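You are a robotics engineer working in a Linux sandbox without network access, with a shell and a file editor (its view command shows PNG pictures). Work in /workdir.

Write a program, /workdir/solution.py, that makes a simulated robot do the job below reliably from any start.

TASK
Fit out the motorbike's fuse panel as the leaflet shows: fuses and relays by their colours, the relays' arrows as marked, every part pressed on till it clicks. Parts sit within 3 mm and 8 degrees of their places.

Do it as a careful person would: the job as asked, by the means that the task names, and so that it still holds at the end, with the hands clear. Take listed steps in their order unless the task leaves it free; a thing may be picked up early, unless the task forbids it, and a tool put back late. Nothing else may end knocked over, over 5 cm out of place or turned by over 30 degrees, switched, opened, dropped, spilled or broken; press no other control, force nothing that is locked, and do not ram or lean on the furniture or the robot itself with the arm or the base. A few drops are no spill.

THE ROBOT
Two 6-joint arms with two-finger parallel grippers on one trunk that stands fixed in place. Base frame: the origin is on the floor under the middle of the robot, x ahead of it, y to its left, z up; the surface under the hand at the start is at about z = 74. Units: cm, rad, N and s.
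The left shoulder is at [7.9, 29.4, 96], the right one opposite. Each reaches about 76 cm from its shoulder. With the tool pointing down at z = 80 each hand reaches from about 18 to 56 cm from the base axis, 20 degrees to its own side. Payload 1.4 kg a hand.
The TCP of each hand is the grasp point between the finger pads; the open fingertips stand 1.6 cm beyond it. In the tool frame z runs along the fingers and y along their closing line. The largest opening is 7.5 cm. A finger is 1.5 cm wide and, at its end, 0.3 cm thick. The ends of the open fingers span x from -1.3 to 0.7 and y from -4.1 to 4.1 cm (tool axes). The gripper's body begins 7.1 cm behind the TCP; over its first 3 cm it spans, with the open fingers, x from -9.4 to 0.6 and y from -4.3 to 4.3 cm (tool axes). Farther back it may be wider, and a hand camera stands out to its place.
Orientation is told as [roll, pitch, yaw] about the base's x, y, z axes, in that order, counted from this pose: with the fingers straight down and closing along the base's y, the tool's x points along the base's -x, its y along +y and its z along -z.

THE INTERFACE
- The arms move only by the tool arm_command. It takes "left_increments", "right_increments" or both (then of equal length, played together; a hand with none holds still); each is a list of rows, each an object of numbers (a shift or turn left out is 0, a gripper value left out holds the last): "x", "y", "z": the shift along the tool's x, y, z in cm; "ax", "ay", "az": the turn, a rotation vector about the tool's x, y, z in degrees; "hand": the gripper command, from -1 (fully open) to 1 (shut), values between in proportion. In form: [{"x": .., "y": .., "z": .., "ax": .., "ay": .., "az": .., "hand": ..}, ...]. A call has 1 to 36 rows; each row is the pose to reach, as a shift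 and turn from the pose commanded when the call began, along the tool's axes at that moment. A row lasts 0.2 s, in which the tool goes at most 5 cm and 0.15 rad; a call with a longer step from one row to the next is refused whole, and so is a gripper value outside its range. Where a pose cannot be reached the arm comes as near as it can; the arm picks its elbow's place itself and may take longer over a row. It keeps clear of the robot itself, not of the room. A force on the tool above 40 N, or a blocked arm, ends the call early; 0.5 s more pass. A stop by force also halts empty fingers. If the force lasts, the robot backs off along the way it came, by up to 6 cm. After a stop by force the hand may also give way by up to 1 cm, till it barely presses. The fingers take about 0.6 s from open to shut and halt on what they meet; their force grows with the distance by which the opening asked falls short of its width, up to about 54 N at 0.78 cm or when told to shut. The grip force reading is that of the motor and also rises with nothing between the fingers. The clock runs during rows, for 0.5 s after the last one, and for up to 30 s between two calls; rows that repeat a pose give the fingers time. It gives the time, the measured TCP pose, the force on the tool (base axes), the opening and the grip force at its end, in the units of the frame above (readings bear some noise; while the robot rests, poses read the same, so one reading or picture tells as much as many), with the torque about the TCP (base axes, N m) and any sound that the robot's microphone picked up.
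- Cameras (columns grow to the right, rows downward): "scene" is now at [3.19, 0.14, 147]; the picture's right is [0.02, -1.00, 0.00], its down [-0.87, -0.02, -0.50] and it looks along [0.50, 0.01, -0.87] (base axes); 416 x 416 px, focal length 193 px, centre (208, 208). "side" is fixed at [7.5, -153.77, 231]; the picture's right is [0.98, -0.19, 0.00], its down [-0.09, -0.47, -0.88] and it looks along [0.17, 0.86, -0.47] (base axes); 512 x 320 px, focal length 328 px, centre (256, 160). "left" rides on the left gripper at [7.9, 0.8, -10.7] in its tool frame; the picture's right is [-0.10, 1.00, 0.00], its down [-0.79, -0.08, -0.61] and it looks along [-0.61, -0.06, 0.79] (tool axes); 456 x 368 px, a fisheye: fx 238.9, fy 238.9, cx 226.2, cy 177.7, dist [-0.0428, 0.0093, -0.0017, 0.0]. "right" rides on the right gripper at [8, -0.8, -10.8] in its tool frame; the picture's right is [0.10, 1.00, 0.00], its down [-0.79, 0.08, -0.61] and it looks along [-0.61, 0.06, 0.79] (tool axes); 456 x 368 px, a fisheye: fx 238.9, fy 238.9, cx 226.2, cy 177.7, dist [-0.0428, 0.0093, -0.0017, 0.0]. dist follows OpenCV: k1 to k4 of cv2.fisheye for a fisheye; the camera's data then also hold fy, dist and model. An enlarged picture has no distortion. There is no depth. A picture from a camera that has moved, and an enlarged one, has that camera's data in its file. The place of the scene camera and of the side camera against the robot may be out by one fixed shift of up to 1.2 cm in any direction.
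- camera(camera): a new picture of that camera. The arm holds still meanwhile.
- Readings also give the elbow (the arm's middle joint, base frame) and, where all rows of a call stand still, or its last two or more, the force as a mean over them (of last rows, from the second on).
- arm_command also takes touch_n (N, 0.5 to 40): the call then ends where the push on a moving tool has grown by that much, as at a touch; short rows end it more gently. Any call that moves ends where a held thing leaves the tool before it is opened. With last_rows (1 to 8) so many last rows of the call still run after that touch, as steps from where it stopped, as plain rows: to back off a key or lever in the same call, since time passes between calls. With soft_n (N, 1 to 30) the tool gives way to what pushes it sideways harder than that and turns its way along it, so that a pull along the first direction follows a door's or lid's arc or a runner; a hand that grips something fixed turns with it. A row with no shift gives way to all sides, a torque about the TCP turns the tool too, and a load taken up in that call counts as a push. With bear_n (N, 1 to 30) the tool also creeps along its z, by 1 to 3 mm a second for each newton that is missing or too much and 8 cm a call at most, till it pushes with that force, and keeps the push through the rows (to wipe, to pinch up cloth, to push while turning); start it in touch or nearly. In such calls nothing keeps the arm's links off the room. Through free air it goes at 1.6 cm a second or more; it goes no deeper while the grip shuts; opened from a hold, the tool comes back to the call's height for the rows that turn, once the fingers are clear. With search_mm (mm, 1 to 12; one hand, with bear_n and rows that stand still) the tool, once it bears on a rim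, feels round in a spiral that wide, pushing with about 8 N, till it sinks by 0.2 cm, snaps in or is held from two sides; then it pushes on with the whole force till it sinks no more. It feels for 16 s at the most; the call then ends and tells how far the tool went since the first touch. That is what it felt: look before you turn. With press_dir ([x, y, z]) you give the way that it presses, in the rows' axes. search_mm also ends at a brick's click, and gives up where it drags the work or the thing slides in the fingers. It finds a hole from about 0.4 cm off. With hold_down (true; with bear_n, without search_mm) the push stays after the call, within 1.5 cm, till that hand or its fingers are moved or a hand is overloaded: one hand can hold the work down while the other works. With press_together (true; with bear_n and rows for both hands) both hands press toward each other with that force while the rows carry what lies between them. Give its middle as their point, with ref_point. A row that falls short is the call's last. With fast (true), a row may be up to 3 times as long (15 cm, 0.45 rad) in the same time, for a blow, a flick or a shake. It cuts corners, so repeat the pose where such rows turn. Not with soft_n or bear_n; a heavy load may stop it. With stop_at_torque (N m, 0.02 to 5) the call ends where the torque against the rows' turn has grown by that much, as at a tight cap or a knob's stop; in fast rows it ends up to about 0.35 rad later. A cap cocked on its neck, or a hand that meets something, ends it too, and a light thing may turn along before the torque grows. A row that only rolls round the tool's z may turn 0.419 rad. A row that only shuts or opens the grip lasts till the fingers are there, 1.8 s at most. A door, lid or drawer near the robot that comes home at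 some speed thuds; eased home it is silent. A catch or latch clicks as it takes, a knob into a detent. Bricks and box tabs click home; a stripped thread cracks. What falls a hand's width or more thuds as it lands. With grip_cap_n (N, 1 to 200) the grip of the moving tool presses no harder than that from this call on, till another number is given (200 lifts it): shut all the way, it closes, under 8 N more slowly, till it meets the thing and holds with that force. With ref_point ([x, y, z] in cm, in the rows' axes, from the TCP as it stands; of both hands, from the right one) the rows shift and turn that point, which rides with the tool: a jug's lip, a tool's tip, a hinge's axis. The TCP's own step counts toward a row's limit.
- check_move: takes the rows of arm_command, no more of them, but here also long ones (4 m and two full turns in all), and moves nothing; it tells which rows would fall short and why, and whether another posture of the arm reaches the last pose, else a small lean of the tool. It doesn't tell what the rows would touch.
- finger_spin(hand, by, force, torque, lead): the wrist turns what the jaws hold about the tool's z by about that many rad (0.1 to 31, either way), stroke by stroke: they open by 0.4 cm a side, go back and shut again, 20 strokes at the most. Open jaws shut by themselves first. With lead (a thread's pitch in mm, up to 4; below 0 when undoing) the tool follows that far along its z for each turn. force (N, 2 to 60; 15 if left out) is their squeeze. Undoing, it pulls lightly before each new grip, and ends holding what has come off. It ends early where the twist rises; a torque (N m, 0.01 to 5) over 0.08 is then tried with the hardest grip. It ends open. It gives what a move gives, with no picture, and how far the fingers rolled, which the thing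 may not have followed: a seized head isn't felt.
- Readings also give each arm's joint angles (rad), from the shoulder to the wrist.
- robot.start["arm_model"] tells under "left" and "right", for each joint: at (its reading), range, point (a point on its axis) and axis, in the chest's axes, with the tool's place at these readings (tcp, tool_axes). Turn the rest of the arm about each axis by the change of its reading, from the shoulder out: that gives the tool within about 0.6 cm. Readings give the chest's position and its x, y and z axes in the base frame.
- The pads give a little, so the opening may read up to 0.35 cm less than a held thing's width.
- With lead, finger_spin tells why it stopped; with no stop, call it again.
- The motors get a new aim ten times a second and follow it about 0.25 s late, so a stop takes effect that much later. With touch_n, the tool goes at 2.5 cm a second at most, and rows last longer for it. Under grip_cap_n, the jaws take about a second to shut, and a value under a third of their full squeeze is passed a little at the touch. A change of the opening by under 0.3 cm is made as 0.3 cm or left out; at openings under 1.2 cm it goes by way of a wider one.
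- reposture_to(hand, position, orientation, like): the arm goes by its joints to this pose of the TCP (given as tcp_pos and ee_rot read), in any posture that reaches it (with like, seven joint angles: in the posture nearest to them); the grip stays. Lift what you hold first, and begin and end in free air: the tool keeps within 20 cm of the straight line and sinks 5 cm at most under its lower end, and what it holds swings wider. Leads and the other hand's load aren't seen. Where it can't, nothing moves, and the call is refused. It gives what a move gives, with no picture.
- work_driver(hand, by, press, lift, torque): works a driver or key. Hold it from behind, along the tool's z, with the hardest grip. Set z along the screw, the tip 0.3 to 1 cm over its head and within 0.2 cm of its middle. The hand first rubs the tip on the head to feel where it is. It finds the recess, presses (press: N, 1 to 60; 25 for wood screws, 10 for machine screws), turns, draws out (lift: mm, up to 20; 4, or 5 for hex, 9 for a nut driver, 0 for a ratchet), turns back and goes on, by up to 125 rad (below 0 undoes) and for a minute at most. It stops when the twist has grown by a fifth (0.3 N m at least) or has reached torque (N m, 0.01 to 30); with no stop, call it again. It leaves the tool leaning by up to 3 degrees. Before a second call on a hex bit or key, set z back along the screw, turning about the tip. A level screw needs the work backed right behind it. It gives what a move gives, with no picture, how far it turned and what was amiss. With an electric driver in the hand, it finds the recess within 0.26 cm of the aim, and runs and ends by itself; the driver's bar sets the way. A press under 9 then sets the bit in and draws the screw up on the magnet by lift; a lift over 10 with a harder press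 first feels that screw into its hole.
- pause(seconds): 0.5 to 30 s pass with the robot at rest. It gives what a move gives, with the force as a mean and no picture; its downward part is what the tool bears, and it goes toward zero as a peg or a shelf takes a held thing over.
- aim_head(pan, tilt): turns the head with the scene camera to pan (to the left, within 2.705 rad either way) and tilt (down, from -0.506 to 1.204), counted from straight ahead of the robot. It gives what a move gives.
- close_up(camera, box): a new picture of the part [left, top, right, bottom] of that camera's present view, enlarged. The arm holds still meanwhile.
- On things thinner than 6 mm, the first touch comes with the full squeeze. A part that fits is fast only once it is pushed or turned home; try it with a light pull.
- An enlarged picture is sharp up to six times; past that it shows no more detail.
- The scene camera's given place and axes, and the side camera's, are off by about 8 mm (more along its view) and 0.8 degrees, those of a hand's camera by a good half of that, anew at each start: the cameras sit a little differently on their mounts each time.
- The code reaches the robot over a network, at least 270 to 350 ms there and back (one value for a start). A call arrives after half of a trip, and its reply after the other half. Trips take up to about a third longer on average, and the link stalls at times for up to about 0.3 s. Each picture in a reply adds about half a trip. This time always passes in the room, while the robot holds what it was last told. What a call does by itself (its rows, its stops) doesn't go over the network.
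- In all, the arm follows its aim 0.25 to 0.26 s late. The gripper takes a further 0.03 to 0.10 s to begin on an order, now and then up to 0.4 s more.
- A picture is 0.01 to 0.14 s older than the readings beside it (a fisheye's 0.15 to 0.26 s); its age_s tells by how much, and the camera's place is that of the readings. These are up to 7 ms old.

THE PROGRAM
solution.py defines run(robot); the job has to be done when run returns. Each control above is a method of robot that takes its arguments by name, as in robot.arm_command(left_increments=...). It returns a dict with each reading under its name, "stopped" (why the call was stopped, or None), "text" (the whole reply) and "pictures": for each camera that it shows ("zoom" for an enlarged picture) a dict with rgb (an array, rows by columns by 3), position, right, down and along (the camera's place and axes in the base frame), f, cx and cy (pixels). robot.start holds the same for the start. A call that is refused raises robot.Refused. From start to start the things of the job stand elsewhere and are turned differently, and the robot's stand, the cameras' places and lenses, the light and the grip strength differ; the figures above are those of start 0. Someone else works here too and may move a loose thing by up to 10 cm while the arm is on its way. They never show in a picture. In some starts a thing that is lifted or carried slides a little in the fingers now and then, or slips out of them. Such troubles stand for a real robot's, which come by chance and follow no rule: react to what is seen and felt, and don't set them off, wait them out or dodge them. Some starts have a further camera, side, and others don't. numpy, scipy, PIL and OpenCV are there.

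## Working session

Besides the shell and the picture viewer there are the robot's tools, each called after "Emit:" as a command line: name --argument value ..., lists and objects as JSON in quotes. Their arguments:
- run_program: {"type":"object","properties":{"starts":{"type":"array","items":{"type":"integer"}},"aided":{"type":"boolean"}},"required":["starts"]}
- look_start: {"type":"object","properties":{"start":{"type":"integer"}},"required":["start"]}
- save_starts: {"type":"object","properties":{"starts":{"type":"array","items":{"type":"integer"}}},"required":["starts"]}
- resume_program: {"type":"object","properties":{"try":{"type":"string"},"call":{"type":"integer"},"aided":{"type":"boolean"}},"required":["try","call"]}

Start 0 reads:
t: 0.0
left_tcp_pos: [34.38, 19.66, 97.29]
left_ee_rot: [0.003, -0.005, -0.007]
left_contact_force: [0.1, 1.4, -0.4]
left_wrist_torque: [0.04, -0.01, 0.0]
left_gripper_width: 7.5
left_gripper_force: 0.0
left_joint angles: [0.309, 0.271, 0.0, 1.545, 1.323, 1.576, 0.302]
left_elbow: [14.61, 27.2, 121.4]
right_tcp_pos: [26.26, -7.96, 102.13]
right_ee_rot: [0.002, -0.006, 0.005]
right_contact_force: [-0.4, 0.0, -0.1]
right_wrist_torque: [0.03, 0.01, -0.01]
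right_gripper_width: 7.5
right_gripper_force: 0.0
right_joint angles: [0.731, 0.236, 0.0, 1.395, 1.506, 1.574, 0.726]
right_elbow: [12.1, -24.62, 121.72]
chest position: [0.01, -0.0, 96.01]
chest axes: [[1.0, -0.0004, 0.0], [0.0004, 1.0, 0.0], [0.0, 0.0, 1.0]]
head pan, tilt: [0.017, 1.047]
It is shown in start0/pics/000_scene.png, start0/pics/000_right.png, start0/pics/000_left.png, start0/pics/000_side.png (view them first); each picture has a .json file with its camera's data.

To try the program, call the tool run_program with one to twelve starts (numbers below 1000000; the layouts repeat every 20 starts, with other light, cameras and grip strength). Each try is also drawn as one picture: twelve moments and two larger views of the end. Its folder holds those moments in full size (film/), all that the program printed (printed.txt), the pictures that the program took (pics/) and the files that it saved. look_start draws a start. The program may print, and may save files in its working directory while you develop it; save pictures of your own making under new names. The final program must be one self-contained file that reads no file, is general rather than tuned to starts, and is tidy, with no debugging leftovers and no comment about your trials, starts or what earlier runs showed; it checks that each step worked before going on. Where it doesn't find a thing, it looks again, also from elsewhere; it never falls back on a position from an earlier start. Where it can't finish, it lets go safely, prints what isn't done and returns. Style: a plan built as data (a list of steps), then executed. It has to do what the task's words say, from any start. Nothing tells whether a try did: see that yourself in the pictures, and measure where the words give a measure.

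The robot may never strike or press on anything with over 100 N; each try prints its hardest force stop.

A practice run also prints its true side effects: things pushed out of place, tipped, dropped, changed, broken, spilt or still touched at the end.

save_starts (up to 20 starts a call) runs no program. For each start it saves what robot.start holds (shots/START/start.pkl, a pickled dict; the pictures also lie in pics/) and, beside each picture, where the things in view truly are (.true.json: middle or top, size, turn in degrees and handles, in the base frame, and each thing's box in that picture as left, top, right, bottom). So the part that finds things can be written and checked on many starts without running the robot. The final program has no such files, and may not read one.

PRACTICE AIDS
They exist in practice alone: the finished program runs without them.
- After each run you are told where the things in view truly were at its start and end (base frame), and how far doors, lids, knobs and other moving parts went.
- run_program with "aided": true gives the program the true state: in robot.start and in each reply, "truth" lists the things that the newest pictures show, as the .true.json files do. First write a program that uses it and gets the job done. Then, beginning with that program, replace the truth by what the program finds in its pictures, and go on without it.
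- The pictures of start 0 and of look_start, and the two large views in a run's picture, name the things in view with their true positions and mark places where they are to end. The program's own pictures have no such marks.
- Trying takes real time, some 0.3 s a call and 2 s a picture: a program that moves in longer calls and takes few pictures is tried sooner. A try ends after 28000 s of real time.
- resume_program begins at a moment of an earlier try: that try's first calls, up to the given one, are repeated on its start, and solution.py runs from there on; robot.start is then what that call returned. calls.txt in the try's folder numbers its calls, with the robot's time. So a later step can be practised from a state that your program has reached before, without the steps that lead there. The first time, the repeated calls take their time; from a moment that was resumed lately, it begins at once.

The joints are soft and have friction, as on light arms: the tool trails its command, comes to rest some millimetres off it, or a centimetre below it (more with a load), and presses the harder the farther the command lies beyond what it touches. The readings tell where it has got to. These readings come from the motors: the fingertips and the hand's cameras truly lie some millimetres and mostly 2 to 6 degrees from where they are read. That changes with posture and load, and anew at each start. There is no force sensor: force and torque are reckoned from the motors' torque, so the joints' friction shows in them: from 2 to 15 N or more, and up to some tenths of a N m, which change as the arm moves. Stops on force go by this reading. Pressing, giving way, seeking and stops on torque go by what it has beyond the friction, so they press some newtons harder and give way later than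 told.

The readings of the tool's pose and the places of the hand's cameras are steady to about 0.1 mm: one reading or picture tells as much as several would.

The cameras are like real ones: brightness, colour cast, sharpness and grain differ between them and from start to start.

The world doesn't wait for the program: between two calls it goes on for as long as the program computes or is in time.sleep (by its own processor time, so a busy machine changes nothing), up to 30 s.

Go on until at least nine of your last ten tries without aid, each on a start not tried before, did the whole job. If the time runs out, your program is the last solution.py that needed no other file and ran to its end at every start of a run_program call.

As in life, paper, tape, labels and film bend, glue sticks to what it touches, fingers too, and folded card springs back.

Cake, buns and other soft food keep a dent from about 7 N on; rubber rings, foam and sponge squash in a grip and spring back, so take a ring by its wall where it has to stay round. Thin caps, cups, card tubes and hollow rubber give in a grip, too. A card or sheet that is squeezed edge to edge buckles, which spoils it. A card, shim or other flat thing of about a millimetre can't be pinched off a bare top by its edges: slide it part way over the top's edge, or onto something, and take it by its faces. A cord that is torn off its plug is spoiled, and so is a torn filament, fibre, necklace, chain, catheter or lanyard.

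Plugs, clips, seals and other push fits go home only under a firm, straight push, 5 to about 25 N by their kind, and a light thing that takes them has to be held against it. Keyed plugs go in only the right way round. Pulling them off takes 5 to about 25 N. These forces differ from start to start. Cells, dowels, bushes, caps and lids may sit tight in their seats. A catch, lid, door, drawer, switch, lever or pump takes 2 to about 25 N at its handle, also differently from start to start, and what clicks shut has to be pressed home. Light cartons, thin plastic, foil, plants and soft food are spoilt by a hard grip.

```bash
cd /workdir; ls -laR . | head -50; nproc; free -g; python3 -c "import cv2, numpy, scipy, sys; print(sys.version, cv2.__version__, numpy.__version__, scipy.__version__)"
```

```text
.:
total 16
drwxr-xr-x  4 agent agent 4096 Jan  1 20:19 .
drwxr-xr-x 22 root  root  4096 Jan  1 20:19 ..
drwxr-xr-x  2 agent agent 4096 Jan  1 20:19 pics
drwxr-xr-x  3 agent agent 4096 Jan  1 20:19 start0

./pics:
total 8
drwxr-xr-x 2 agent agent 4096 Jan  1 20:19 .
drwxr-xr-x 4 agent agent 4096 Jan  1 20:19 ..

./start0:
total 12
drwxr-xr-x 3 agent agent 4096 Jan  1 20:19 .
drwxr-xr-x 4 agent agent 4096 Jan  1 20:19 ..
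drwxr-xr-x 2 agent agent 4096 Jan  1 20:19 pics

./start0/pics:
total 1064
drwxr-xr-x 2 agent agent   4096 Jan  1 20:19 .
drwxr-xr-x 3 agent agent   4096 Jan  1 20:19 ..
-rw-r--r-- 1 agent agent    268 Jan  1  1970 000_left.json
-rw-r--r-- 1 agent agent 301045 Jan  1  1970 000_left.png
-rw-r--r-- 1 agent agent    268 Jan  1  1970 000_right.json
-rw-r--r-- 1 agent agent 232624 Jan  1  1970 000_right.png
-rw-r--r-- 1 agent agent    193 Jan  1  1970 000_scene.json
-rw-r--r-- 1 agent agent 249086 Jan  1  1970 000_scene.png
-rw-r--r-- 1 agent agent    195 Jan  1  1970 000_side.json
-rw-r--r-- 1 agent agent 275195 Jan  1  1970 000_side.png
2
               total        used        free      shared  buff/cache   available
Mem:               3           0           3           0           0           3
Swap:              0           0           0
3.13.15 (main, Aug  5 2026, 12:25:43) [GCC 15.3.0] 4.12.0 2.3.5 1.16.1
```

View /workdir/start0/pics/000_scene.png

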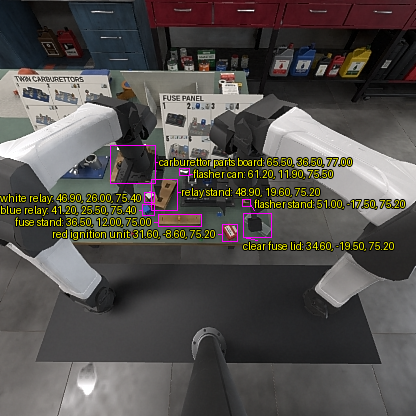

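View /workdir/start0/pics/000_right.png

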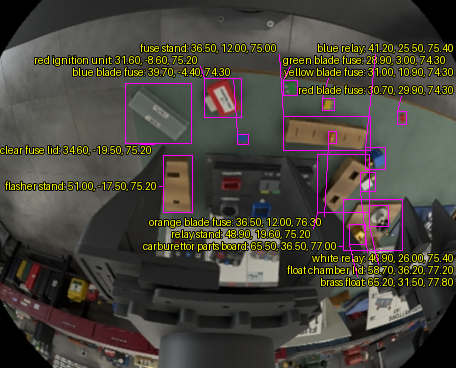

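View /workdir/start0/pics/000_left.png

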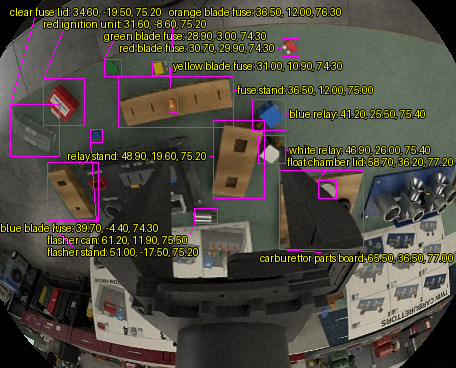

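View /workdir/start0/pics/000_side.png

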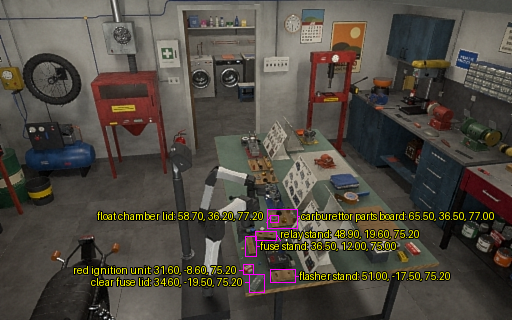

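Emit:
save_starts --starts '[0,1,2,3,4,5,6,7,8,9,10,11,12,13,14,15,16,17,18,19]'

```text
shots/0: start.pkl, pics/000_scene.true.json, pics/000_right.true.json, pics/000_left.true.json, pics/000_side.true.json
shots/1: start.pkl, pics/000_scene.true.json, pics/000_right.true.json, pics/000_left.true.json, pics/000_side.true.json
shots/2: start.pkl, pics/000_scene.true.json, pics/000_right.true.json, pics/000_left.true.json, pics/000_side.true.json
shots/3: start.pkl, pics/000_scene.true.json, pics/000_right.true.json, pics/000_left.true.json, pics/000_side.true.json
shots/4: start.pkl, pics/000_scene.true.json, pics/000_right.true.json, pics/000_left.true.json, pics/000_side.true.json
shots/5: start.pkl, pics/000_scene.true.json, pics/000_right.true.json, pics/000_left.true.json, pics/000_side.true.json
shots/6: start.pkl, pics/000_scene.true.json, pics/000_right.true.json, pics/000_left.true.json, pics/000_side.true.json
shots/7: start.pkl, pics/000_scene.true.json, pics/000_right.true.json, pics/000_left.true.json, pics/000_side.true.json
shots/8: start.pkl, pics/000_scene.true.json, pics/000_right.true.json, pics/000_left.true.json, pics/000_side.true.json
shots/9: start.pkl, pics/000_scene.true.json, pics/000_right.true.json, pics/000_left.true.json, pics/000_side.true.json
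shots/10: start.pkl, pics/000_scene.true.json, pics/000_right.true.json, pics/000_left.true.json, pics/000_side.true.json
shots/11: start.pkl, pics/000_scene.true.json, pics/000_right.true.json, pics/000_left.true.json, pics/000_side.true.json
shots/12: start.pkl, pics/000_scene.true.json, pics/000_right.true.json, pics/000_left.true.json, pics/000_side.true.json
shots/13: start.pkl, pics/000_scene.true.json, pics/000_right.true.json, pics/000_left.true.json, pics/000_side.true.json
shots/14: start.pkl, pics/000_scene.true.json, pics/000_right.true.json, pics/000_left.true.json, pics/000_side.true.json
shots/15: start.pkl, pics/000_scene.true.json, pics/000_right.true.json, pics/000_left.true.json, pics/000_side.true.json
shots/16: start.pkl, pics/000_scene.true.json, pics/000_right.true.json, pics/000_left.true.json, pics/000_side.true.json
shots/17: start.pkl, pics/000_scene.true.json, pics/000_right.true.json, pics/000_left.true.json, pics/000_side.true.json
shots/18: start.pkl, pics/000_scene.true.json, pics/000_right.true.json, pics/000_left.true.json
shots/19: start.pkl, pics/000_scene.true.json, pics/000_right.true.json, pics/000_left.true.json, pics/000_side.true.json
```

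```bash
cd /workdir; cat start0/pics/*.json; ls -R shots | head -40
```

```text
{"position": [26.5, 20.54, 108.06], "right": [0.104, 0.9946, 0.005], "down": [0.7833, -0.0849, 0.6158], "along": [0.6129, -0.0601, -0.7879], "f": 238.9, "cx": 226.2, "cy": 177.7, "fy": 238.9, "dist": [-0.0428, 0.0093, -0.0017, 0.0], "model": "fisheye", "age_s": 0.179}{"position": [18.26, -8.84, 112.9], "right": [-0.1021, 0.9948, 0.0012], "down": [0.7826, 0.0795, 0.6174], "along": [0.6142, 0.064, -0.7866], "f": 238.9, "cx": 226.2, "cy": 177.7, "fy": 238.9, "dist": [-0.0428, 0.0093, -0.0017, 0.0], "model": "fisheye", "age_s": 0.221}{"position": [3.19, 0.14, 147.0], "right": [0.0179, -0.9998, 0.0], "down": [-0.8661, -0.0155, -0.4996], "along": [0.4995, 0.0089, -0.8662], "f": 193.1, "cx": 208.0, "cy": 208.0, "age_s": 0.015}{"position": [7.5, -153.77, 231.0], "right": [0.9822, -0.1881, 0.0], "down": [-0.0892, -0.4658, -0.8804], "along": [0.1656, 0.8646, -0.4743], "f": 328.3, "cx": 256.0, "cy": 160.0, "age_s": 0.075}shots:
0
1
10
11
12
13
14
15
16
17
18
19
2
3
4
5
6
7
8
9

shots/0:
pics
start.pkl

shots/0/pics:
000_left.json
000_left.png
000_left.true.json
000_right.json
000_right.png
000_right.true.json
000_scene.json
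000_scene.png
000_scene.true.json
000_side.json
000_side.png
000_side.true.json
```

```bash
cd /workdir; cat shots/0/pics/000_right.true.json; echo; python3 -c "
import pickle
d=pickle.load(open('shots/0/start.pkl','rb'))
for k,v in d.items():
    if k=='pictures':
        for c,p in v.items(): print(c,{a:(b if a!='rgb' else b.shape) for a,b in p.items()})
    else: print(k,repr(v))
"
```

```text
{"time_s": 0.0, "things": [{"name": "yellow blade fuse", "centre": [31.0, 10.9, 74.3], "size": [0.5, 1.9, 1.9], "yaw": 90.0, "tilt": 90, "foot_top_z": [74.0, 74.5], "box": [322, 98, 334, 110]}, {"name": "red blade fuse", "centre": [30.7, 29.9, 74.3], "size": [0.5, 1.9, 1.9], "yaw": -55.0, "tilt": 90, "foot_top_z": [74.0, 74.5], "box": [397, 111, 406, 124]}, {"name": "blue blade fuse", "centre": [39.7, -4.4, 74.3], "size": [0.5, 1.9, 1.9], "yaw": -1.0, "tilt": 90, "foot_top_z": [74.0, 74.5], "box": [237, 134, 248, 144]}, {"name": "green blade fuse", "centre": [28.9, 3.0, 74.3], "size": [0.5, 1.9, 1.9], "yaw": -67.0, "tilt": 90, "foot_top_z": [74.0, 74.5], "box": [283, 80, 297, 95]}, {"name": "white relay", "centre": [46.9, 26.0, 75.4], "size": [2.8, 2.8, 4.1], "yaw": -44.0, "tilt": 90, "foot_top_z": [74.0, 76.8], "box": [360, 172, 375, 191]}, {"name": "blue relay", "centre": [41.2, 25.5, 75.4], "size": [2.8, 2.8, 4.1], "yaw": 138.0, "tilt": 90, "foot_top_z": [74.0, 76.8], "box": [365, 147, 385, 169]}, {"name": "flasher can", "centre": [61.2, 11.9, 75.5], "size": [3.0, 3.0, 4.7], "yaw": -102.0, "tilt": 90, "foot_top_z": [74.0, 77.0]}, {"name": "red ignition unit", "centre": [31.6, -8.6, 75.2], "size": [5.6, 2.4, 4.8], "yaw": -152.0, "tilt": 90, "foot_top_z": [74.0, 76.4], "box": [204, 78, 241, 117]}, {"name": "clear fuse lid", "centre": [34.6, -19.5, 75.2], "size": [10.9, 3.5, 2.4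], "yaw": 49.0, "tilt": 0, "foot_top_z": [74.0, 76.4], "box": [125, 83, 191, 143]}, {"name": "orange blade fuse", "centre": [36.5, 12.0, 76.3], "size": [0.5, 1.9, 1.9], "yaw": -90.0, "tilt": 0, "foot_top_z": [75.3, 77.2], "box": [328, 131, 336, 143]}, {"name": "fuse stand", "centre": [36.5, 12.0, 75.0], "size": [17.0, 4.4, 2.0], "yaw": -90.0, "tilt": 0, "foot_top_z": [74.0, 76.0], "box": [283, 116, 370, 150]}, {"name": "relay stand", "centre": [48.9, 19.6, 75.2], "size": [6.0, 14.0, 2.5], "yaw": -108.0, "tilt": 0, "foot_top_z": [74.0, 76.5], "box": [317, 154, 369, 212]}, {"name": "float chamber lid", "centre": [58.7, 36.2, 77.2], "size": [5.6, 5.6, 4.0], "yaw": -90.0, "tilt": 0, "foot_top_z": [75.2, 79.2], "box": [369, 205, 388, 226]}, {"name": "flasher stand", "centre": [51.0, -17.5, 75.2], "size": [6.0, 14.0, 2.5], "yaw": -90.0, "tilt": 0, "foot_top_z": [74.0, 76.5], "box": [163, 155, 192, 212]}, {"name": "brass float", "centre": [65.2, 31.5, 77.8], "size": [3.8, 3.8, 5.2], "yaw": -90.0, "tilt": 0, "foot_top_z": [75.2, 80.4], "box": [349, 224, 365, 244]}, {"name": "carburettor parts board", "centre": [65.5, 36.5, 77.0], "size": [18.0, 20.0, 6.0], "yaw": -90.0, "tilt": 0, "foot_top_z": [74.0, 80.0], "box": [343, 199, 402, 250]}]}
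stopped None
text 't: 0.0\nleft_tcp_pos: [34.38, 19.66, 97.29]\nleft_ee_rot: [0.003, -0.005, -0.007]\nleft_contact_force: [0.1, 1.4, -0.4]\nleft_wrist_torque: [0.04, -0.01, 0.0]\nleft_gripper_width: 7.5\nleft_gripper_force: 0.0\nleft_joint angles: [0.309, 0.271, 0.0, 1.545, 1.323, 1.576, 0.302]\nleft_elbow: [14.61, 27.2, 121.4]\nright_tcp_pos: [26.26, -7.96, 102.13]\nright_ee_rot: [0.002, -0.006, 0.005]\nright_contact_force: [-0.4, 0.0, -0.1]\nright_wrist_torque: [0.03, 0.01, -0.01]\nright_gripper_width: 7.5\nright_gripper_force: 0.0\nright_joint angles: [0.731, 0.236, 0.0, 1.395, 1.506, 1.574, 0.726]\nright_elbow: [12.1, -24.62, 121.72]\nchest position: [0.01, -0.0, 96.01]\nchest axes: [[1.0, -0.0004, 0.0], [0.0004, 1.0, 0.0], [0.0, 0.0, 1.0]]\nhead pan, tilt: [0.017, 1.047]'
t 0.0
left_tcp_pos [34.38, 19.66, 97.29]
left_ee_rot [0.003, -0.005, -0.007]
left_contact_force [0.1, 1.4, -0.4]
left_wrist_torque [0.04, -0.01, 0.0]
left_gripper_width 7.5
left_gripper_force 0.0
left_joint angles [0.309, 0.271, 0.0, 1.545, 1.323, 1.576, 0.302]
left_elbow [14.61, 27.2, 121.4]
right_tcp_pos [26.26, -7.96, 102.13]
right_ee_rot [0.002, -0.006, 0.005]
right_contact_force [-0.4, 0.0, -0.1]
right_wrist_torque [0.03, 0.01, -0.01]
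right_gripper_width 7.5
right_gripper_force 0.0
right_joint angles [0.731, 0.236, 0.0, 1.395, 1.506, 1.574, 0.726]
right_elbow [12.1, -24.62, 121.72]
chest position [0.01, -0.0, 96.01]
chest axes [[1.0, -0.0004, 0.0], [0.0004, 1.0, 0.0], [0.0, 0.0, 1.0]]
head pan, tilt [0.017, 1.047]
scene {'position': array([3.19e+00, 1.40e-01, 1.47e+02]), 'right': array([ 0.0179, -0.9998,  0.    ]), 'down': array([-0.8661, -0.0155, -0.4996]), 'along': array([ 0.4995,  0.0089, -0.8662]), 'f': 193.1, 'cx': 208.0, 'cy': 208.0, 'age_s': 0.015, 'rgb': (416, 416, 3)}
right {'position': array([ 18.26,  -8.84, 112.9 ]), 'right': array([-0.1021,  0.9948,  0.0012]), 'down': array([0.7826, 0.0795, 0.6174]), 'along': array([ 0.6142,  0.064 , -0.7866]), 'f': 238.9, 'cx': 226.2, 'cy': 177.7, 'fy': 238.9, 'dist': array([-0.0428,  0.0093, -0.0017,  0.    ]), 'model': 'fisheye', 'age_s': 0.221, 'rgb': (368, 456, 3)}
left {'position': array([ 26.5 ,  20.54, 108.06]), 'right': array([0.104 , 0.9946, 0.005 ]), 'down': array([ 0.7833, -0.0849,  0.6158]), 'along': array([ 0.6129, -0.0601, -0.7879]), 'f': 238.9, 'cx': 226.2, 'cy': 177.7, 'fy': 238.9, 'dist': array([-0.0428,  0.0093, -0.0017,  0.    ]), 'model': 'fisheye', 'age_s': 0.179, 'rgb': (368, 456, 3)}
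side {'position': array([   7.5 , -153.77,  231.  ]), 'right': array([ 0.9822, -0.1881,  0.    ]), 'down': array([-0.0892, -0.4658, -0.8804]), 'along': array([ 0.1656,  0.8646, -0.4743]), 'f': 328.3, 'cx': 256.0, 'cy': 160.0, 'age_s': 0.075, 'rgb': (320, 512, 3)}
arm_model {'left': {'at': [0.3084, 0.27035, 0.0, 1.54409, 1.32366, 1.57551, 0.30264], 'range': [[-2.58309, 3.01942], [-1.53589, 2.05949], [0.0, 0.0], [0.03491, 3.05433], [-1.53589, 1.53589], [0.03491, 3.10669], [-2.05949, 2.05949]], 'point': [[6.0, 30.0, -4.09], [7.9, 29.39, 0.0], [7.9, 29.39, 0.0], [14.62, 27.25, 25.44], [38.66, 19.6, 25.35], [42.45, 18.39, 17.97], [38.7, 19.6, 14.43]], 'axis': [[0.0, 0.0, -1.0], [0.3035, 0.9528, 0.0], [0.0, 0.0, 0.0], [0.3035, 0.9528, 0.0], [0.3035, 0.9528, 0.0], [0.9528, -0.3035, 0.0035], [-0.0048, -0.0034, 1.0]], 'slides': [False, False, False, False, False, False, False], 'tcp': [34.36, 19.67, 1.3], 'tool_axes': [[-1.0, 0.0057, -0.0047], [0.0057, 1.0, 0.0034], [0.0048, 0.0034, -1.0]]}, 'right': {'at': [0.73147, 0.23562, 0.0, 1.39504, 1.5057, 1.57429, 0.72623], 'range': [[-2.58309, 3.01942], [-1.53589, 2.05949], [0.0, 0.0], [0.03491, 3.05433], [-1.53589, 1.53589], [0.03491, 3.10669], [-2.05949, 2.05949]], 'point': [[6.0, -30.0, -4.09], [7.49, -28.66, 0.0], [7.49, -28.66, 0.0], [12.07, -24.55, 25.67], [30.54, -7.97, 30.2], [33.51, -5.31, 22.82], [30.59, -7.94, 19.27]], 'axis': [[0.0, 0.0, 1.0], [-0.6679, 0.7442, 0.0], [0.0, 0.0, 0.0], [-0.6679, 0.7442, 0.0], [-0.6679, 0.7442, 0.0], [-0.7442, -0.6679, -0.0053], [0.0063, 0.001, -1.0]], 'slides': [False, False, False, False, False, False, False], 'tcp': [26.28, -7.95, 6.14], 'tool_axes': [[-1.0, -0.0053, -0.0063], [-0.0053, 1.0, 0.0009], [0.0063, 0.001, -1.0]]}}
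```

```bash
cd /workdir; python3 -c "
import json,glob
for s in range(20):
    T={}
    for f in glob.glob(f'shots/{s}/pics/*.true.json'):
        d=json.load(open(f))
        L=d if isinstance(d,list) else d.get('things',d)
        for t in L: T[t['name']]=t
    print('==',s)
    for k in sorted(T):
        t=T[k]; print('  ',k,{a:b for a,b in t.items() if a not in('name','box')})
" | head -150
```

```text
== 0
   blue blade fuse {'centre': [39.7, -4.4, 74.3], 'size': [0.5, 1.9, 1.9], 'yaw': -1.0, 'tilt': 90, 'foot_top_z': [74.0, 74.5]}
   blue relay {'centre': [41.2, 25.5, 75.4], 'size': [2.8, 2.8, 4.1], 'yaw': 138.0, 'tilt': 90, 'foot_top_z': [74.0, 76.8]}
   brass float {'centre': [65.2, 31.5, 77.8], 'size': [3.8, 3.8, 5.2], 'yaw': -90.0, 'tilt': 0, 'foot_top_z': [75.2, 80.4]}
   carburettor parts board {'centre': [65.5, 36.5, 77.0], 'size': [18.0, 20.0, 6.0], 'yaw': -90.0, 'tilt': 0, 'foot_top_z': [74.0, 80.0]}
   clear fuse lid {'centre': [34.6, -19.5, 75.2], 'size': [10.9, 3.5, 2.4], 'yaw': 49.0, 'tilt': 0, 'foot_top_z': [74.0, 76.4]}
   flasher can {'centre': [61.2, 11.9, 75.5], 'size': [3.0, 3.0, 4.7], 'yaw': -102.0, 'tilt': 90, 'foot_top_z': [74.0, 77.0]}
   flasher stand {'centre': [51.0, -17.5, 75.2], 'size': [6.0, 14.0, 2.5], 'yaw': -90.0, 'tilt': 0, 'foot_top_z': [74.0, 76.5]}
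   float chamber lid {'centre': [58.7, 36.2, 77.2], 'size': [5.6, 5.6, 4.0], 'yaw': -90.0, 'tilt': 0, 'foot_top_z': [75.2, 79.2]}
   fuse stand {'centre': [36.5, 12.0, 75.0], 'size': [17.0, 4.4, 2.0], 'yaw': -90.0, 'tilt': 0, 'foot_top_z': [74.0, 76.0]}
   green blade fuse {'centre': [28.9, 3.0, 74.3], 'size': [0.5, 1.9, 1.9], 'yaw': -67.0, 'tilt': 90, 'foot_top_z': [74.0, 74.5]}
   orange blade fuse {'centre': [36.5, 12.0, 76.3], 'size': [0.5, 1.9, 1.9], 'yaw': -90.0, 'tilt': 0, 'foot_top_z': [75.3, 77.2]}
   red blade fuse {'centre': [30.7, 29.9, 74.3], 'size': [0.5, 1.9, 1.9], 'yaw': -55.0, 'tilt': 90, 'foot_top_z': [74.0, 74.5]}
   red ignition unit {'centre': [31.6, -8.6, 75.2], 'size': [5.6, 2.4, 4.8], 'yaw': -152.0, 'tilt': 90, 'foot_top_z': [74.0, 76.4]}
   relay stand {'centre': [48.9, 19.6, 75.2], 'size': [6.0, 14.0, 2.5], 'yaw': -108.0, 'tilt': 0, 'foot_top_z': [74.0, 76.5]}
   white relay {'centre': [46.9, 26.0, 75.4], 'size': [2.8, 2.8, 4.1], 'yaw': -44.0, 'tilt': 90, 'foot_top_z': [74.0, 76.8]}
   yellow blade fuse {'centre': [31.0, 10.9, 74.3], 'size': [0.5, 1.9, 1.9], 'yaw': 90.0, 'tilt': 90, 'foot_top_z': [74.0, 74.5]}
== 1
   blue blade fuse {'centre': [32.6, 24.4, 74.6], 'size': [0.5, 1.9, 1.9], 'yaw': 172.0, 'tilt': 114, 'foot_top_z': [74.0, 75.3]}
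   blue relay {'centre': [42.0, 38.5, 75.4], 'size': [2.8, 2.8, 4.1], 'yaw': 25.0, 'tilt': 90, 'foot_top_z': [74.0, 76.8]}
   brass float {'centre': [55.2, 46.5, 77.8], 'size': [3.8, 3.8, 5.2], 'yaw': -90.0, 'tilt': 0, 'foot_top_z': [75.2, 80.4]}
   carburettor parts board {'centre': [55.5, 51.5, 77.0], 'size': [18.0, 20.0, 6.0], 'yaw': -90.0, 'tilt': 0, 'foot_top_z': [74.0, 80.0]}
   clear fuse lid {'centre': [22.6, 8.9, 75.2], 'size': [10.9, 3.5, 2.4], 'yaw': -73.0, 'tilt': 0, 'foot_top_z': [74.0, 76.4]}
   flasher can {'centre': [51.8, -3.3, 75.5], 'size': [3.0, 3.0, 4.7], 'yaw': -108.0, 'tilt': 90, 'foot_top_z': [74.0, 77.0]}
   flasher stand {'centre': [36.1, -4.3, 75.2], 'size': [6.0, 14.0, 2.5], 'yaw': -88.0, 'tilt': 0, 'foot_top_z': [74.0, 76.5]}
   float chamber lid {'centre': [48.7, 51.2, 77.2], 'size': [5.6, 5.6, 4.0], 'yaw': -90.0, 'tilt': 0, 'foot_top_z': [75.2, 79.2]}
   fuse stand {'centre': [26.5, 27.0, 75.0], 'size': [17.0, 4.4, 2.0], 'yaw': -90.0, 'tilt': 0, 'foot_top_z': [74.0, 76.0]}
   green blade fuse {'centre': [28.3, 7.1, 74.3], 'size': [0.5, 1.9, 1.9], 'yaw': 90.0, 'tilt': 90, 'foot_top_z': [74.0, 74.5]}
   orange blade fuse {'centre': [26.5, 27.0, 76.3], 'size': [0.5, 1.9, 1.9], 'yaw': -90.0, 'tilt': 0, 'foot_top_z': [75.3, 77.2]}
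   red blade fuse {'centre': [21.4, 28.6, 74.3], 'size': [0.5, 1.9, 1.9], 'yaw': -8.0, 'tilt': 90, 'foot_top_z': [74.0, 74.5]}
   red ignition unit {'centre': [24.4, -4.6, 75.2], 'size': [5.6, 2.4, 4.8], 'yaw': 99.0, 'tilt': 90, 'foot_top_z': [74.0, 76.4]}
   relay stand {'centre': [40.9, 33.7, 75.2], 'size': [6.0, 14.0, 2.5], 'yaw': -88.0, 'tilt': 0, 'foot_top_z': [74.0, 76.5]}
   white relay {'centre': [49.5, 34.0, 75.4], 'size': [2.8, 2.8, 4.1], 'yaw': -70.0, 'tilt': 90, 'foot_top_z': [74.0, 76.8]}
   yellow blade fuse {'centre': [27.3, 40.6, 74.3], 'size': [0.5, 1.9, 1.9], 'yaw': -26.0, 'tilt': 90, 'foot_top_z': [74.0, 74.5]}
== 2
   blue blade fuse {'centre': [31.9, 8.0, 74.3], 'size': [0.5, 1.9, 1.9], 'yaw': 77.0, 'tilt': 90, 'foot_top_z': [74.0, 74.5]}
   blue relay {'centre': [41.1, 35.3, 75.4], 'size': [2.8, 2.8, 4.1], 'yaw': 33.0, 'tilt': 90, 'foot_top_z': [74.0, 76.8]}
   brass float {'centre': [60.2, 41.5, 77.8], 'size': [3.8, 3.8, 5.2], 'yaw': -90.0, 'tilt': 0, 'foot_top_z': [75.2, 80.4]}
   carburettor parts board {'centre': [60.5, 46.5, 77.0], 'size': [18.0, 20.0, 6.0], 'yaw': -90.0, 'tilt': 0, 'foot_top_z': [74.0, 80.0]}
   clear fuse lid {'centre': [30.9, -8.7, 75.2], 'size': [10.9, 3.5, 2.4], 'yaw': -6.0, 'tilt': 0, 'foot_top_z': [74.0, 76.4]}
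   flasher can {'centre': [54.4, 3.9, 77.0], 'size': [3.0, 3.0, 4.7], 'yaw': 94.0, 'tilt': 101, 'foot_top_z': [75.0, 78.9]}
   flasher stand {'centre': [46.0, -7.5, 75.2], 'size': [6.0, 14.0, 2.5], 'yaw': -90.0, 'tilt': 0, 'foot_top_z': [74.0, 76.5]}
   float chamber lid {'centre': [53.7, 46.2, 77.2], 'size': [5.6, 5.6, 4.0], 'yaw': -90.0, 'tilt': 0, 'foot_top_z': [75.2, 79.2]}
   fuse stand {'centre': [31.5, 22.0, 75.0], 'size': [17.0, 4.4, 2.0], 'yaw': -90.0, 'tilt': 0, 'foot_top_z': [74.0, 76.0]}
   green blade fuse {'centre': [35.3, 15.0, 74.3], 'size': [0.5, 1.9, 1.9], 'yaw': -146.0, 'tilt': 90, 'foot_top_z': [74.0, 74.5]}
   orange blade fuse {'centre': [31.5, 22.0, 76.3], 'size': [0.5, 1.9, 1.9], 'yaw': -90.0, 'tilt': 0, 'foot_top_z': [75.3, 77.2]}
   red blade fuse {'centre': [38.0, 26.9, 74.3], 'size': [0.5, 1.9, 1.9], 'yaw': 3.0, 'tilt': 90, 'foot_top_z': [74.0, 74.5]}
   red ignition unit {'centre': [24.4, 16.2, 75.2], 'size': [5.6, 2.4, 4.8], 'yaw': -103.0, 'tilt': 90, 'foot_top_z': [74.0, 76.4]}
   relay stand {'centre': [49.3, 26.9, 75.2], 'size': [6.0, 14.0, 2.5], 'yaw': -90.0, 'tilt': 0, 'foot_top_z': [74.0, 76.5]}
   white relay {'centre': [58.0, 31.3, 75.4], 'size': [2.8, 2.8, 4.1], 'yaw': 131.0, 'tilt': 90, 'foot_top_z': [74.0, 76.8]}
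   yellow blade fuse {'centre': [31.3, 36.8, 74.3], 'size': [0.5, 1.9, 1.9], 'yaw': 144.0, 'tilt': 90, 'foot_top_z': [74.0, 74.5]}
== 3
   black carburettor top {'centre': [59.0, 51.5, 77.2], 'size': [4.6, 4.6, 4.0], 'yaw': -90.0, 'tilt': 0, 'foot_top_z': [75.2, 79.2]}
   blue blade fuse {'centre': [26.5, 27.6, 74.3], 'size': [0.5, 1.9, 1.9], 'yaw': 59.0, 'tilt': 90, 'foot_top_z': [74.0, 74.5]}
   blue relay {'centre': [42.9, 35.9, 75.4], 'size': [2.8, 2.8, 4.1], 'yaw': 164.0, 'tilt': 90, 'foot_top_z': [74.0, 76.8]}
   brass float {'centre': [60.2, 41.5, 77.8], 'size': [3.8, 3.8, 5.2], 'yaw': -90.0, 'tilt': 0, 'foot_top_z': [75.2, 80.4]}
   clear fuse lid {'centre': [31.3, -7.4, 75.2], 'size': [10.9, 3.5, 2.4], 'yaw': 55.0, 'tilt': 0, 'foot_top_z': [74.0, 76.4]}
   flasher can {'centre': [23.6, 5.4, 75.5], 'size': [3.0, 3.0, 4.7], 'yaw': 75.0, 'tilt': 90, 'foot_top_z': [74.0, 77.0]}
   flasher stand {'centre': [46.0, -7.5, 75.2], 'size': [6.0, 14.0, 2.5], 'yaw': -90.0, 'tilt': 0, 'foot_top_z': [74.0, 76.5]}
   float chamber lid {'centre': [53.7, 46.2, 77.2], 'size': [5.6, 5.6, 4.0], 'yaw': -90.0, 'tilt': 0, 'foot_top_z': [75.2, 79.2]}
   fuse stand {'centre': [31.5, 22.0, 75.0], 'size': [17.0, 4.4, 2.0], 'yaw': -90.0, 'tilt': 0, 'foot_top_z': [74.0, 76.0]}
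   green blade fuse {'centre': [36.6, 14.2, 74.3], 'size': [0.5, 1.9, 1.9], 'yaw': 159.0, 'tilt': 90, 'foot_top_z': [74.0, 74.5]}
   orange blade fuse {'centre': [31.5, 22.0, 76.3], 'size': [0.5, 1.9, 1.9], 'yaw': -90.0, 'tilt': 0, 'foot_top_z': [75.3, 77.2]}
   red blade fuse {'centre': [28.7, 38.5, 74.3], 'size': [0.5, 1.9, 1.9], 'yaw': -104.0, 'tilt': 90, 'foot_top_z': [74.0, 74.5]}
   red ignition unit {'centre': [32.4, 4.7, 75.2], 'size': [5.6, 2.4, 4.8], 'yaw': -111.0, 'tilt': 90, 'foot_top_z': [74.0, 76.4]}
   relay stand {'centre': [42.7, 31.0, 75.2], 'size': [6.0, 14.0, 2.5], 'yaw': -101.0, 'tilt': 0, 'foot_top_z': [74.0, 76.5]}
   white relay {'centre': [56.4, 27.1, 75.4], 'size': [2.8, 2.8, 4.1], 'yaw': 43.0, 'tilt': 90, 'foot_top_z': [74.0, 76.8]}
   yellow blade fuse {'centre': [37.3, 39.3, 74.3], 'size': [0.5, 1.9, 1.9], 'yaw': 106.0, 'tilt': 90, 'foot_top_z': [74.0, 74.5]}
== 4
   blue blade fuse {'centre': [42.1, 38.7, 74.3], 'size': [0.5, 1.9, 1.9], 'yaw': -68.0, 'tilt': 90, 'foot_top_z': [74.0, 74.5]}
   blue relay {'centre': [47.5, 39.9, 75.4], 'size': [2.8, 2.8, 4.1], 'yaw': -165.0, 'tilt': 90, 'foot_top_z': [74.0, 76.8]}
   brass float {'centre': [60.2, 46.5, 77.8], 'size': [3.8, 3.8, 5.2], 'yaw': -90.0, 'tilt': 0, 'foot_top_z': [75.2, 80.4]}
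   clear fuse lid {'centre': [27.5, 11.2, 75.2], 'size': [10.9, 3.5, 2.4], 'yaw': 102.0, 'tilt': 0, 'foot_top_z': [74.0, 76.4]}
   flasher can {'centre': [28.7, 1.9, 75.5], 'size': [3.0, 3.0, 4.7], 'yaw': -60.0, 'tilt': 90, 'foot_top_z': [74.0, 77.0]}
   flasher stand {'centre': [46.0, -2.5, 75.2], 'size': [6.0, 14.0, 2.5], 'yaw': -90.0, 'tilt': 0, 'foot_top_z': [74.0, 76.5]}
   float chamber lid {'centre': [53.7, 51.2, 77.2], 'size': [5.6, 5.6, 4.0], 'yaw': -90.0, 'tilt': 0, 'foot_top_z': [75.2, 79.2]}
   fuse stand {'centre': [31.5, 27.0, 75.0], 'size': [17.0, 4.4, 2.0], 'yaw': -90.0, 'tilt': 0, 'foot_top_z': [74.0, 76.0]}
   green blade fuse {'centre': [38.2, 21.3, 75.1], 'size': [0.5, 1.9, 1.9], 'yaw': 128.0, 'tilt': 90, 'foot_top_z': [74.8, 75.3]}
   orange blade fuse {'centre': [31.5, 27.0, 76.3], 'size': [0.5, 1.9, 1.9], 'yaw': -90.0, 'tilt': 0, 'foot_top_z': [75.3, 77.2]}
   red blade fuse {'centre': [25.8, 28.0, 74.3], 'size': [0.5, 1.9, 1.9], 'yaw': -79.0, 'tilt': 90, 'foot_top_z': [74.0, 74.5]}
   red ignition unit {'centre': [36.8, 13.9, 75.3], 'size': [5.6, 2.4, 4.8], 'yaw': -92.0, 'tilt': 93, 'foot_top_z': [74.0, 76.7]}
   relay stand {'centre': [46.6, 32.7, 75.2], 'size': [6.0, 14.0, 2.5], 'yaw': -88.0, 'tilt': 0, 'foot_top_z': [74.0, 76.5]}
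   white relay {'centre': [55.0, 38.2, 75.4], 'size': [2.8, 2.8, 4.1], 'yaw': -136.0, 'tilt': 90, 'foot_top_z': [74.0, 76.8]}
   yellow blade fuse {'centre': [42.0, 42.7, 74.3], 'size': [0.5, 1.9, 1.9], 'yaw': -90.0, 'tilt': 90, 'foot_top_z': [74.0, 74.5]}
== 5
   blue blade fuse {'centre': [31.2, 7.5, 74.3], 'size': [0.5, 1.9, 1.9], 'yaw': -59.0, 'tilt': 90, 'foot_top_z': [74.0, 74.5]}
   blue relay {'centre': [42.5, 21.6, 75.4], 'size': [2.8, 2.8, 4.1], 'yaw': 36.0, 'tilt': 90, 'foot_top_z': [74.0, 76.8]}
   clear fuse lid {'centre': [35.3, -3.1, 75.2], 'size': [10.9, 3.5, 2.4], 'yaw': -15.0, 'tilt': 0, 'foot_top_z': [74.0, 76.4]}
   flasher can {'centre': [58.7, -15.2, 75.5], 'size': [3.0, 3.0, 4.7], 'yaw': 3.0, 'tilt': 90, 'foot_top_z': [74.0, 77.0]}
   flasher stand {'centre': [50.6, -19.4, 75.2], 'size': [6.0, 14.0, 2.5], 'yaw': -85.0, 'tilt': 0, 'foot_top_z': [74.0, 76.5]}
   float chamber lid {'centre': [58.7, 36.2, 77.2], 'size': [5.6, 5.6, 4.0], 'yaw': -90.0, 'tilt': 0, 'foot_top_z': [75.2, 79.2]}
   fuse stand {'centre': [36.5, 12.0, 75.0], 'size': [17.0, 4.4, 2.0], 'yaw': -90.0, 'tilt': 0, 'foot_top_z': [74.0, 76.0]}
   green blade fuse {'centre': [30.0, 14.8, 74.3], 'size': [0.5, 1.9, 1.9], 'yaw': 175.0, 'tilt': 90, 'foot_top_z': [74.0, 74.5]}
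   orange blade fuse {'centre': [36.5, 12.0, 76.3], 'size': [0.5, 1.9, 1.9], 'yaw': -90.0, 'tilt': 0, 'foot_top_z': [75.3, 77.2]}
   red blade fuse {'centre': [39.4, 29.7, 74.3], 'size': [0.5, 1.9, 1.9], 'yaw': -170.0, 'tilt': 90, 'foot_top_z': [74.0, 74.5]}
   red ignition unit {'centre': [39.8, -11.1, 75.2], 'size': [5.6, 2.4, 4.8], 'yaw': -117.0, 'tilt': 90, 'foot_top_z': [74.0, 76.4]}
   relay stand {'centre': [51.1, 17.3, 75.2], 'size': [6.0, 14.0, 2.5], 'yaw': -89.0, 'tilt': 0, 'foot_top_z': [74.0, 76.5]}
   white relay {'centre': [57.6, 12.2, 76.2], 'size': [2.8, 2.8, 4.1], 'yaw': 90.0, 'tilt': 93, 'foot_top_z': [74.5, 77.9]}
   yellow blade fuse {'centre': [33.1, 23.9, 74.3], 'size': [0.5, 1.9, 1.9], 'yaw': 80.0, 'tilt': 90, 'foot_top_z': [74.0, 74.5]}
== 6
   blue blade fuse {'centre': [46.0, 6.8, 74.3], 'size': [0.5, 1.9, 1.9], 'yaw': -35.0, 'tilt': 90, 'foot_top_z': [74.0, 74.5]}
   blue relay {'centre': [52.7, 8.7, 75.8], 'size': [2.8, 2.8, 4.1], 'yaw': 93.0, 'tilt': 90, 'foot_top_z': [74.0, 77.6]}
   clear fuse lid {'centre': [41.6, -23.2, 75.2], 'size': [10.9, 3.5, 2.4], 'yaw': -32.0, 'tilt': 0, 'foot_top_z': [74.0, 76.4]}
   flasher can {'centre': [42.4, -3.9, 75.5], 'size': [3.0, 3.0, 4.7], 'yaw': 123.0, 'tilt': 90, 'foot_top_z': [73.4, 77.6]}
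   flasher stand {'centre': [56.2, -24.7, 75.2], 'size': [6.0, 14.0, 2.5], 'yaw': -87.0, 'tilt': 0, 'foot_top_z': [74.0, 76.5]}
   fuse stand {'centre': [41.5, 7.0, 75.0], 'size': [17.0, 4.4, 2.0], 'yaw': -90.0, 'tilt': 0, 'foot_top_z': [74.0, 76.0]}
   green blade fuse {'centre': [47.2, 0.0, 74.9], 'size': [0.5, 1.9, 1.9], 'yaw': 146.0, 'tilt': 180, 'foot_top_z': [74.0, 75.9]}
   orange blade fuse {'centre': [41.5, 7.0, 76.3], 'size': [0.5, 1.9, 1.9], 'yaw': -90.0, 'tilt': 0, 'foot_top_z': [75.3, 77.2]}
   red blade fuse {'centre': [35.4, 5.6, 74.3], 'size': [0.5, 1.9, 1.9], 'yaw': 104.0, 'tilt': 90, 'foot_top_z': [74.0, 74.5]}
   red ignition unit {'centre': [65.9, -20.9, 75.2], 'size': [5.6, 2.4, 4.8], 'yaw': 14.0, 'tilt': 90, 'foot_top_z': [74.0, 76.4]}
   relay stand {'centre': [56.4, 14.1, 75.2], 'size': [6.0, 14.0, 2.5], 'yaw': -89.0, 'tilt': 0, 'foot_top_z': [74.0, 76.5]}
   white relay {'centre': [56.2, 18.6, 75.4], 'size': [2.8, 2.8, 4.1], 'yaw': -177.0, 'tilt': 90, 'foot_top_z': [74.0, 76.8]}
   yellow blade fuse {'centre': [35.9, 16.5, 74.3], 'size': [0.5, 1.9, 1.9], 'yaw': -73.0, 'tilt': 90, 'foot_top_z': [74.0, 74.5]}
== 7
   blue blade fuse {'centre': [26.4, 21.0, 74.3], 'size': [0.5, 1.9, 1.9], 'yaw': 15.0, 'tilt': 90, 'foot_top_z': [74.0, 74.5]}
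   blue relay {'centre': [42.2, 32.3, 75.4], 'size': [2.8, 2.8, 4.1], 'yaw': 5.0, 'tilt': 90, 'foot_top_z': [74.0, 76.8]}
   brass float {'centre': [60.2, 36.5, 77.8], 'size': [3.8, 3.8, 5.2], 'yaw': -90.0, 'tilt': 0, 'foot_top_z': [75.2, 80.4]}
   carburettor parts board {'centre': [60.5, 41.5, 77.0], 'size': [18.0, 20.0, 6.0], 'yaw': -90.0, 'tilt': 0, 'foot_top_z': [74.0, 80.0]}
   clear fuse lid {'centre': [30.0, -5.3, 75.2], 'size': [10.9, 3.5, 2.4], 'yaw': -37.0, 'tilt': 0, 'foot_top_z': [74.0, 76.4]}
   flasher can {'centre': [29.5, -14.4, 75.5], 'size': [3.0, 3.0, 4.7], 'yaw': 109.0, 'tilt': 90, 'foot_top_z': [74.0, 77.0]}
   flasher stand {'centre': [46.0, -12.6, 75.2], 'size': [6.0, 14.0, 2.5], 'yaw': -89.0, 'tilt': 0, 'foot_top_z': [74.0, 76.5]}
   float chamber lid {'centre': [53.7, 41.2, 77.2], 'size': [5.6, 5.6, 4.0], 'yaw': -90.0, 'tilt': 0, 'foot_top_z': [75.2, 79.2]}
   fuse stand {'centre': [31.5, 17.0, 75.0], 'size': [17.0, 4.4, 2.0], 'yaw': -90.0, 'tilt': 0, 'foot_top_z': [74.0, 76.0]}
   green blade fuse {'centre': [27.7, 3.5, 74.3], 'size': [0.5, 1.9, 1.9], 'yaw': 45.0, 'tilt': 90, 'foot_top_z': [74.0, 74.5]}
   orange blade fuse {'centre': [31.5, 17.0, 76.3], 'size': [0.5, 1.9, 1.9], 'yaw': -90.0, 'tilt': 0, 'foot_top_z': [75.3, 77.2]}
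   red blade fuse {'centre': [25.9, 25.6, 74.3], 'size': [0.5, 1.9, 1.9], 'yaw': -148.0, 'tilt': 90, 'foot_top_z': [74.0, 74.5]}
   red ignition unit {'centre': [39.7, -8.1, 76.5], 'size': [5.6, 2.4, 4.8], 'yaw': -179.0, 'tilt': 41, 'foot_top_z': [73.8, 79.1]}
   relay stand {'centre': [44.3, 22.4, 75.2], 'size': [6.0, 14.0, 2.5], 'yaw': -92.0, 'tilt': 0, 'foot_top_z': [74.0, 76.5]}
   white relay {'centre': [53.3, 24.7, 75.4], 'size': [2.8, 2.8, 4.1], 'yaw': 61.0, 'tilt': 90, 'foot_top_z': [74.0, 76.8]}
   yellow blade fuse {'centre': [32.2, 32.2, 74.3], 'size': [0.5, 1.9, 1.9], 'yaw': -69.0, 'tilt': 90, 'foot_top_z': [74.0, 74.5]}
== 8
   blue blade fuse {'centre': [46.5, 16.4, 74.3], 'size': [0.5, 1.9, 1.9], 'yaw': -108.0, 'tilt': 90, 'foot_top_z': [74.0, 74.5]}
   blue relay {'centre': [51.2, 22.9, 76.1], 'size': [2.8, 2.8, 4.1], 'yaw': 90.0, 'tilt': 90, 'foot_top_z': [74.3, 77.9]}
   clear fuse lid {'centre': [38.7, -5.8, 75.2], 'size': [10.9, 3.5, 2.4], 'yaw': -133.0, 'tilt': 0, 'foot_top_z': [74.0, 76.4]}
   flasher can {'centre': [67.4, -9.7, 75.5], 'size': [3.0, 3.0, 4.7], 'yaw': 91.0, 'tilt': 90, 'foot_top_z': [74.0, 77.0]}
   flasher stand {'centre': [56.0, -7.5, 75.2], 'size': [6.0, 14.0, 2.5], 'yaw': -90.0, 'tilt': 0, 'foot_top_z': [74.0, 76.5]}
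   float chamber lid {'centre': [63.7, 46.2, 77.2], 'size': [5.6, 5.6, 4.0], 'yaw': -90.0, 'tilt': 0, 'foot_top_z': [75.2, 79.2]}
   fuse stand {'centre': [41.5, 22.0, 75.0], 'size': [17.0, 4.4, 2.0], 'yaw': -90.0, 'tilt': 0, 'foot_top_z': [74.0, 76.0]}
   green blade fuse {'centre': [36.2, 16.1, 74.3], 'size': [0.5, 1.9, 1.9], 'yaw': 51.0, 'tilt': 90, 'foot_top_z': [74.0, 74.5]}
   orange blade fuse {'centre': [41.5, 22.0, 76.3], 'size': [0.5, 1.9, 1.9], 'yaw': -90.0, 'tilt': 0, 'foot_top_z': [75.3, 77.2]}
   red blade fuse {'centre': [39.3, 33.7, 74.3], 'size': [0.5, 1.9, 1.9], 'yaw': -149.0, 'tilt': 90, 'foot_top_z': [74.0, 74.5]}
   red ignition unit {'centre': [35.7, 6.6, 75.2], 'size': [5.6, 2.4, 4.8], 'yaw': 44.0, 'tilt': 90, 'foot_top_z': [74.0, 76.4]}
   relay stand {'centre': [57.9, 27.7, 75.2], 'size': [6.0, 14.0, 2.5], 'yaw': -88.0, 'tilt': 0, 'foot_top_z': [74.0, 76.5]}
   white relay {'centre': [51.8, 34.5, 75.4], 'size': [2.8, 2.8, 4.1], 'yaw': 57.0, 'tilt': 90, 'foot_top_z': [74.0, 76.8]}
   yellow blade fuse {'centre': [45.5, 37.4, 74.3], 'size': [0.5, 1.9, 1.9], 'yaw': -159.0, 'tilt': 90, 'foot_top_z': [74.0, 74.5]}
== 9
   black carburettor top {'centre': [64.0, 51.5, 77.2], 'size': [4.6, 4.6, 4.0], 'yaw': -90.0, 'tilt': 0, 'foot_top_z': [75.2, 79.2]}
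   blue blade fuse {'centre': [32.0, 23.9, 74.3], 'size': [0.5, 1.9, 1.9], 'yaw': 10.0, 'tilt': 90, 'foot_top_z': [74.0, 74.5]}
   blue relay {'centre': [50.0, 37.1, 75.4], 'size': [2.8, 2.8, 4.1], 'yaw': 122.0, 'tilt': 90, 'foot_top_z': [74.0, 76.8]}
   brass float {'centre': [65.2, 41.5, 77.8], 'size': [3.8, 3.8, 5.2], 'yaw': -90.0, 'tilt': 0, 'foot_top_z': [75.2, 80.4]}Traceback (most recent call last):
  File "<string>", line 11, in <module>
    t=T[k]; print('  ',k,{a:b for a,b in t.items() if a not in('name','box')})
            ~~~~~^^^^^^^^^^^^^^^^^^^^^^^^^^^^^^^^^^^^^^^^^^^^^^^^^^^^^^^^^^^^^
BrokenPipeError: [Errno 32] Broken pipe
```

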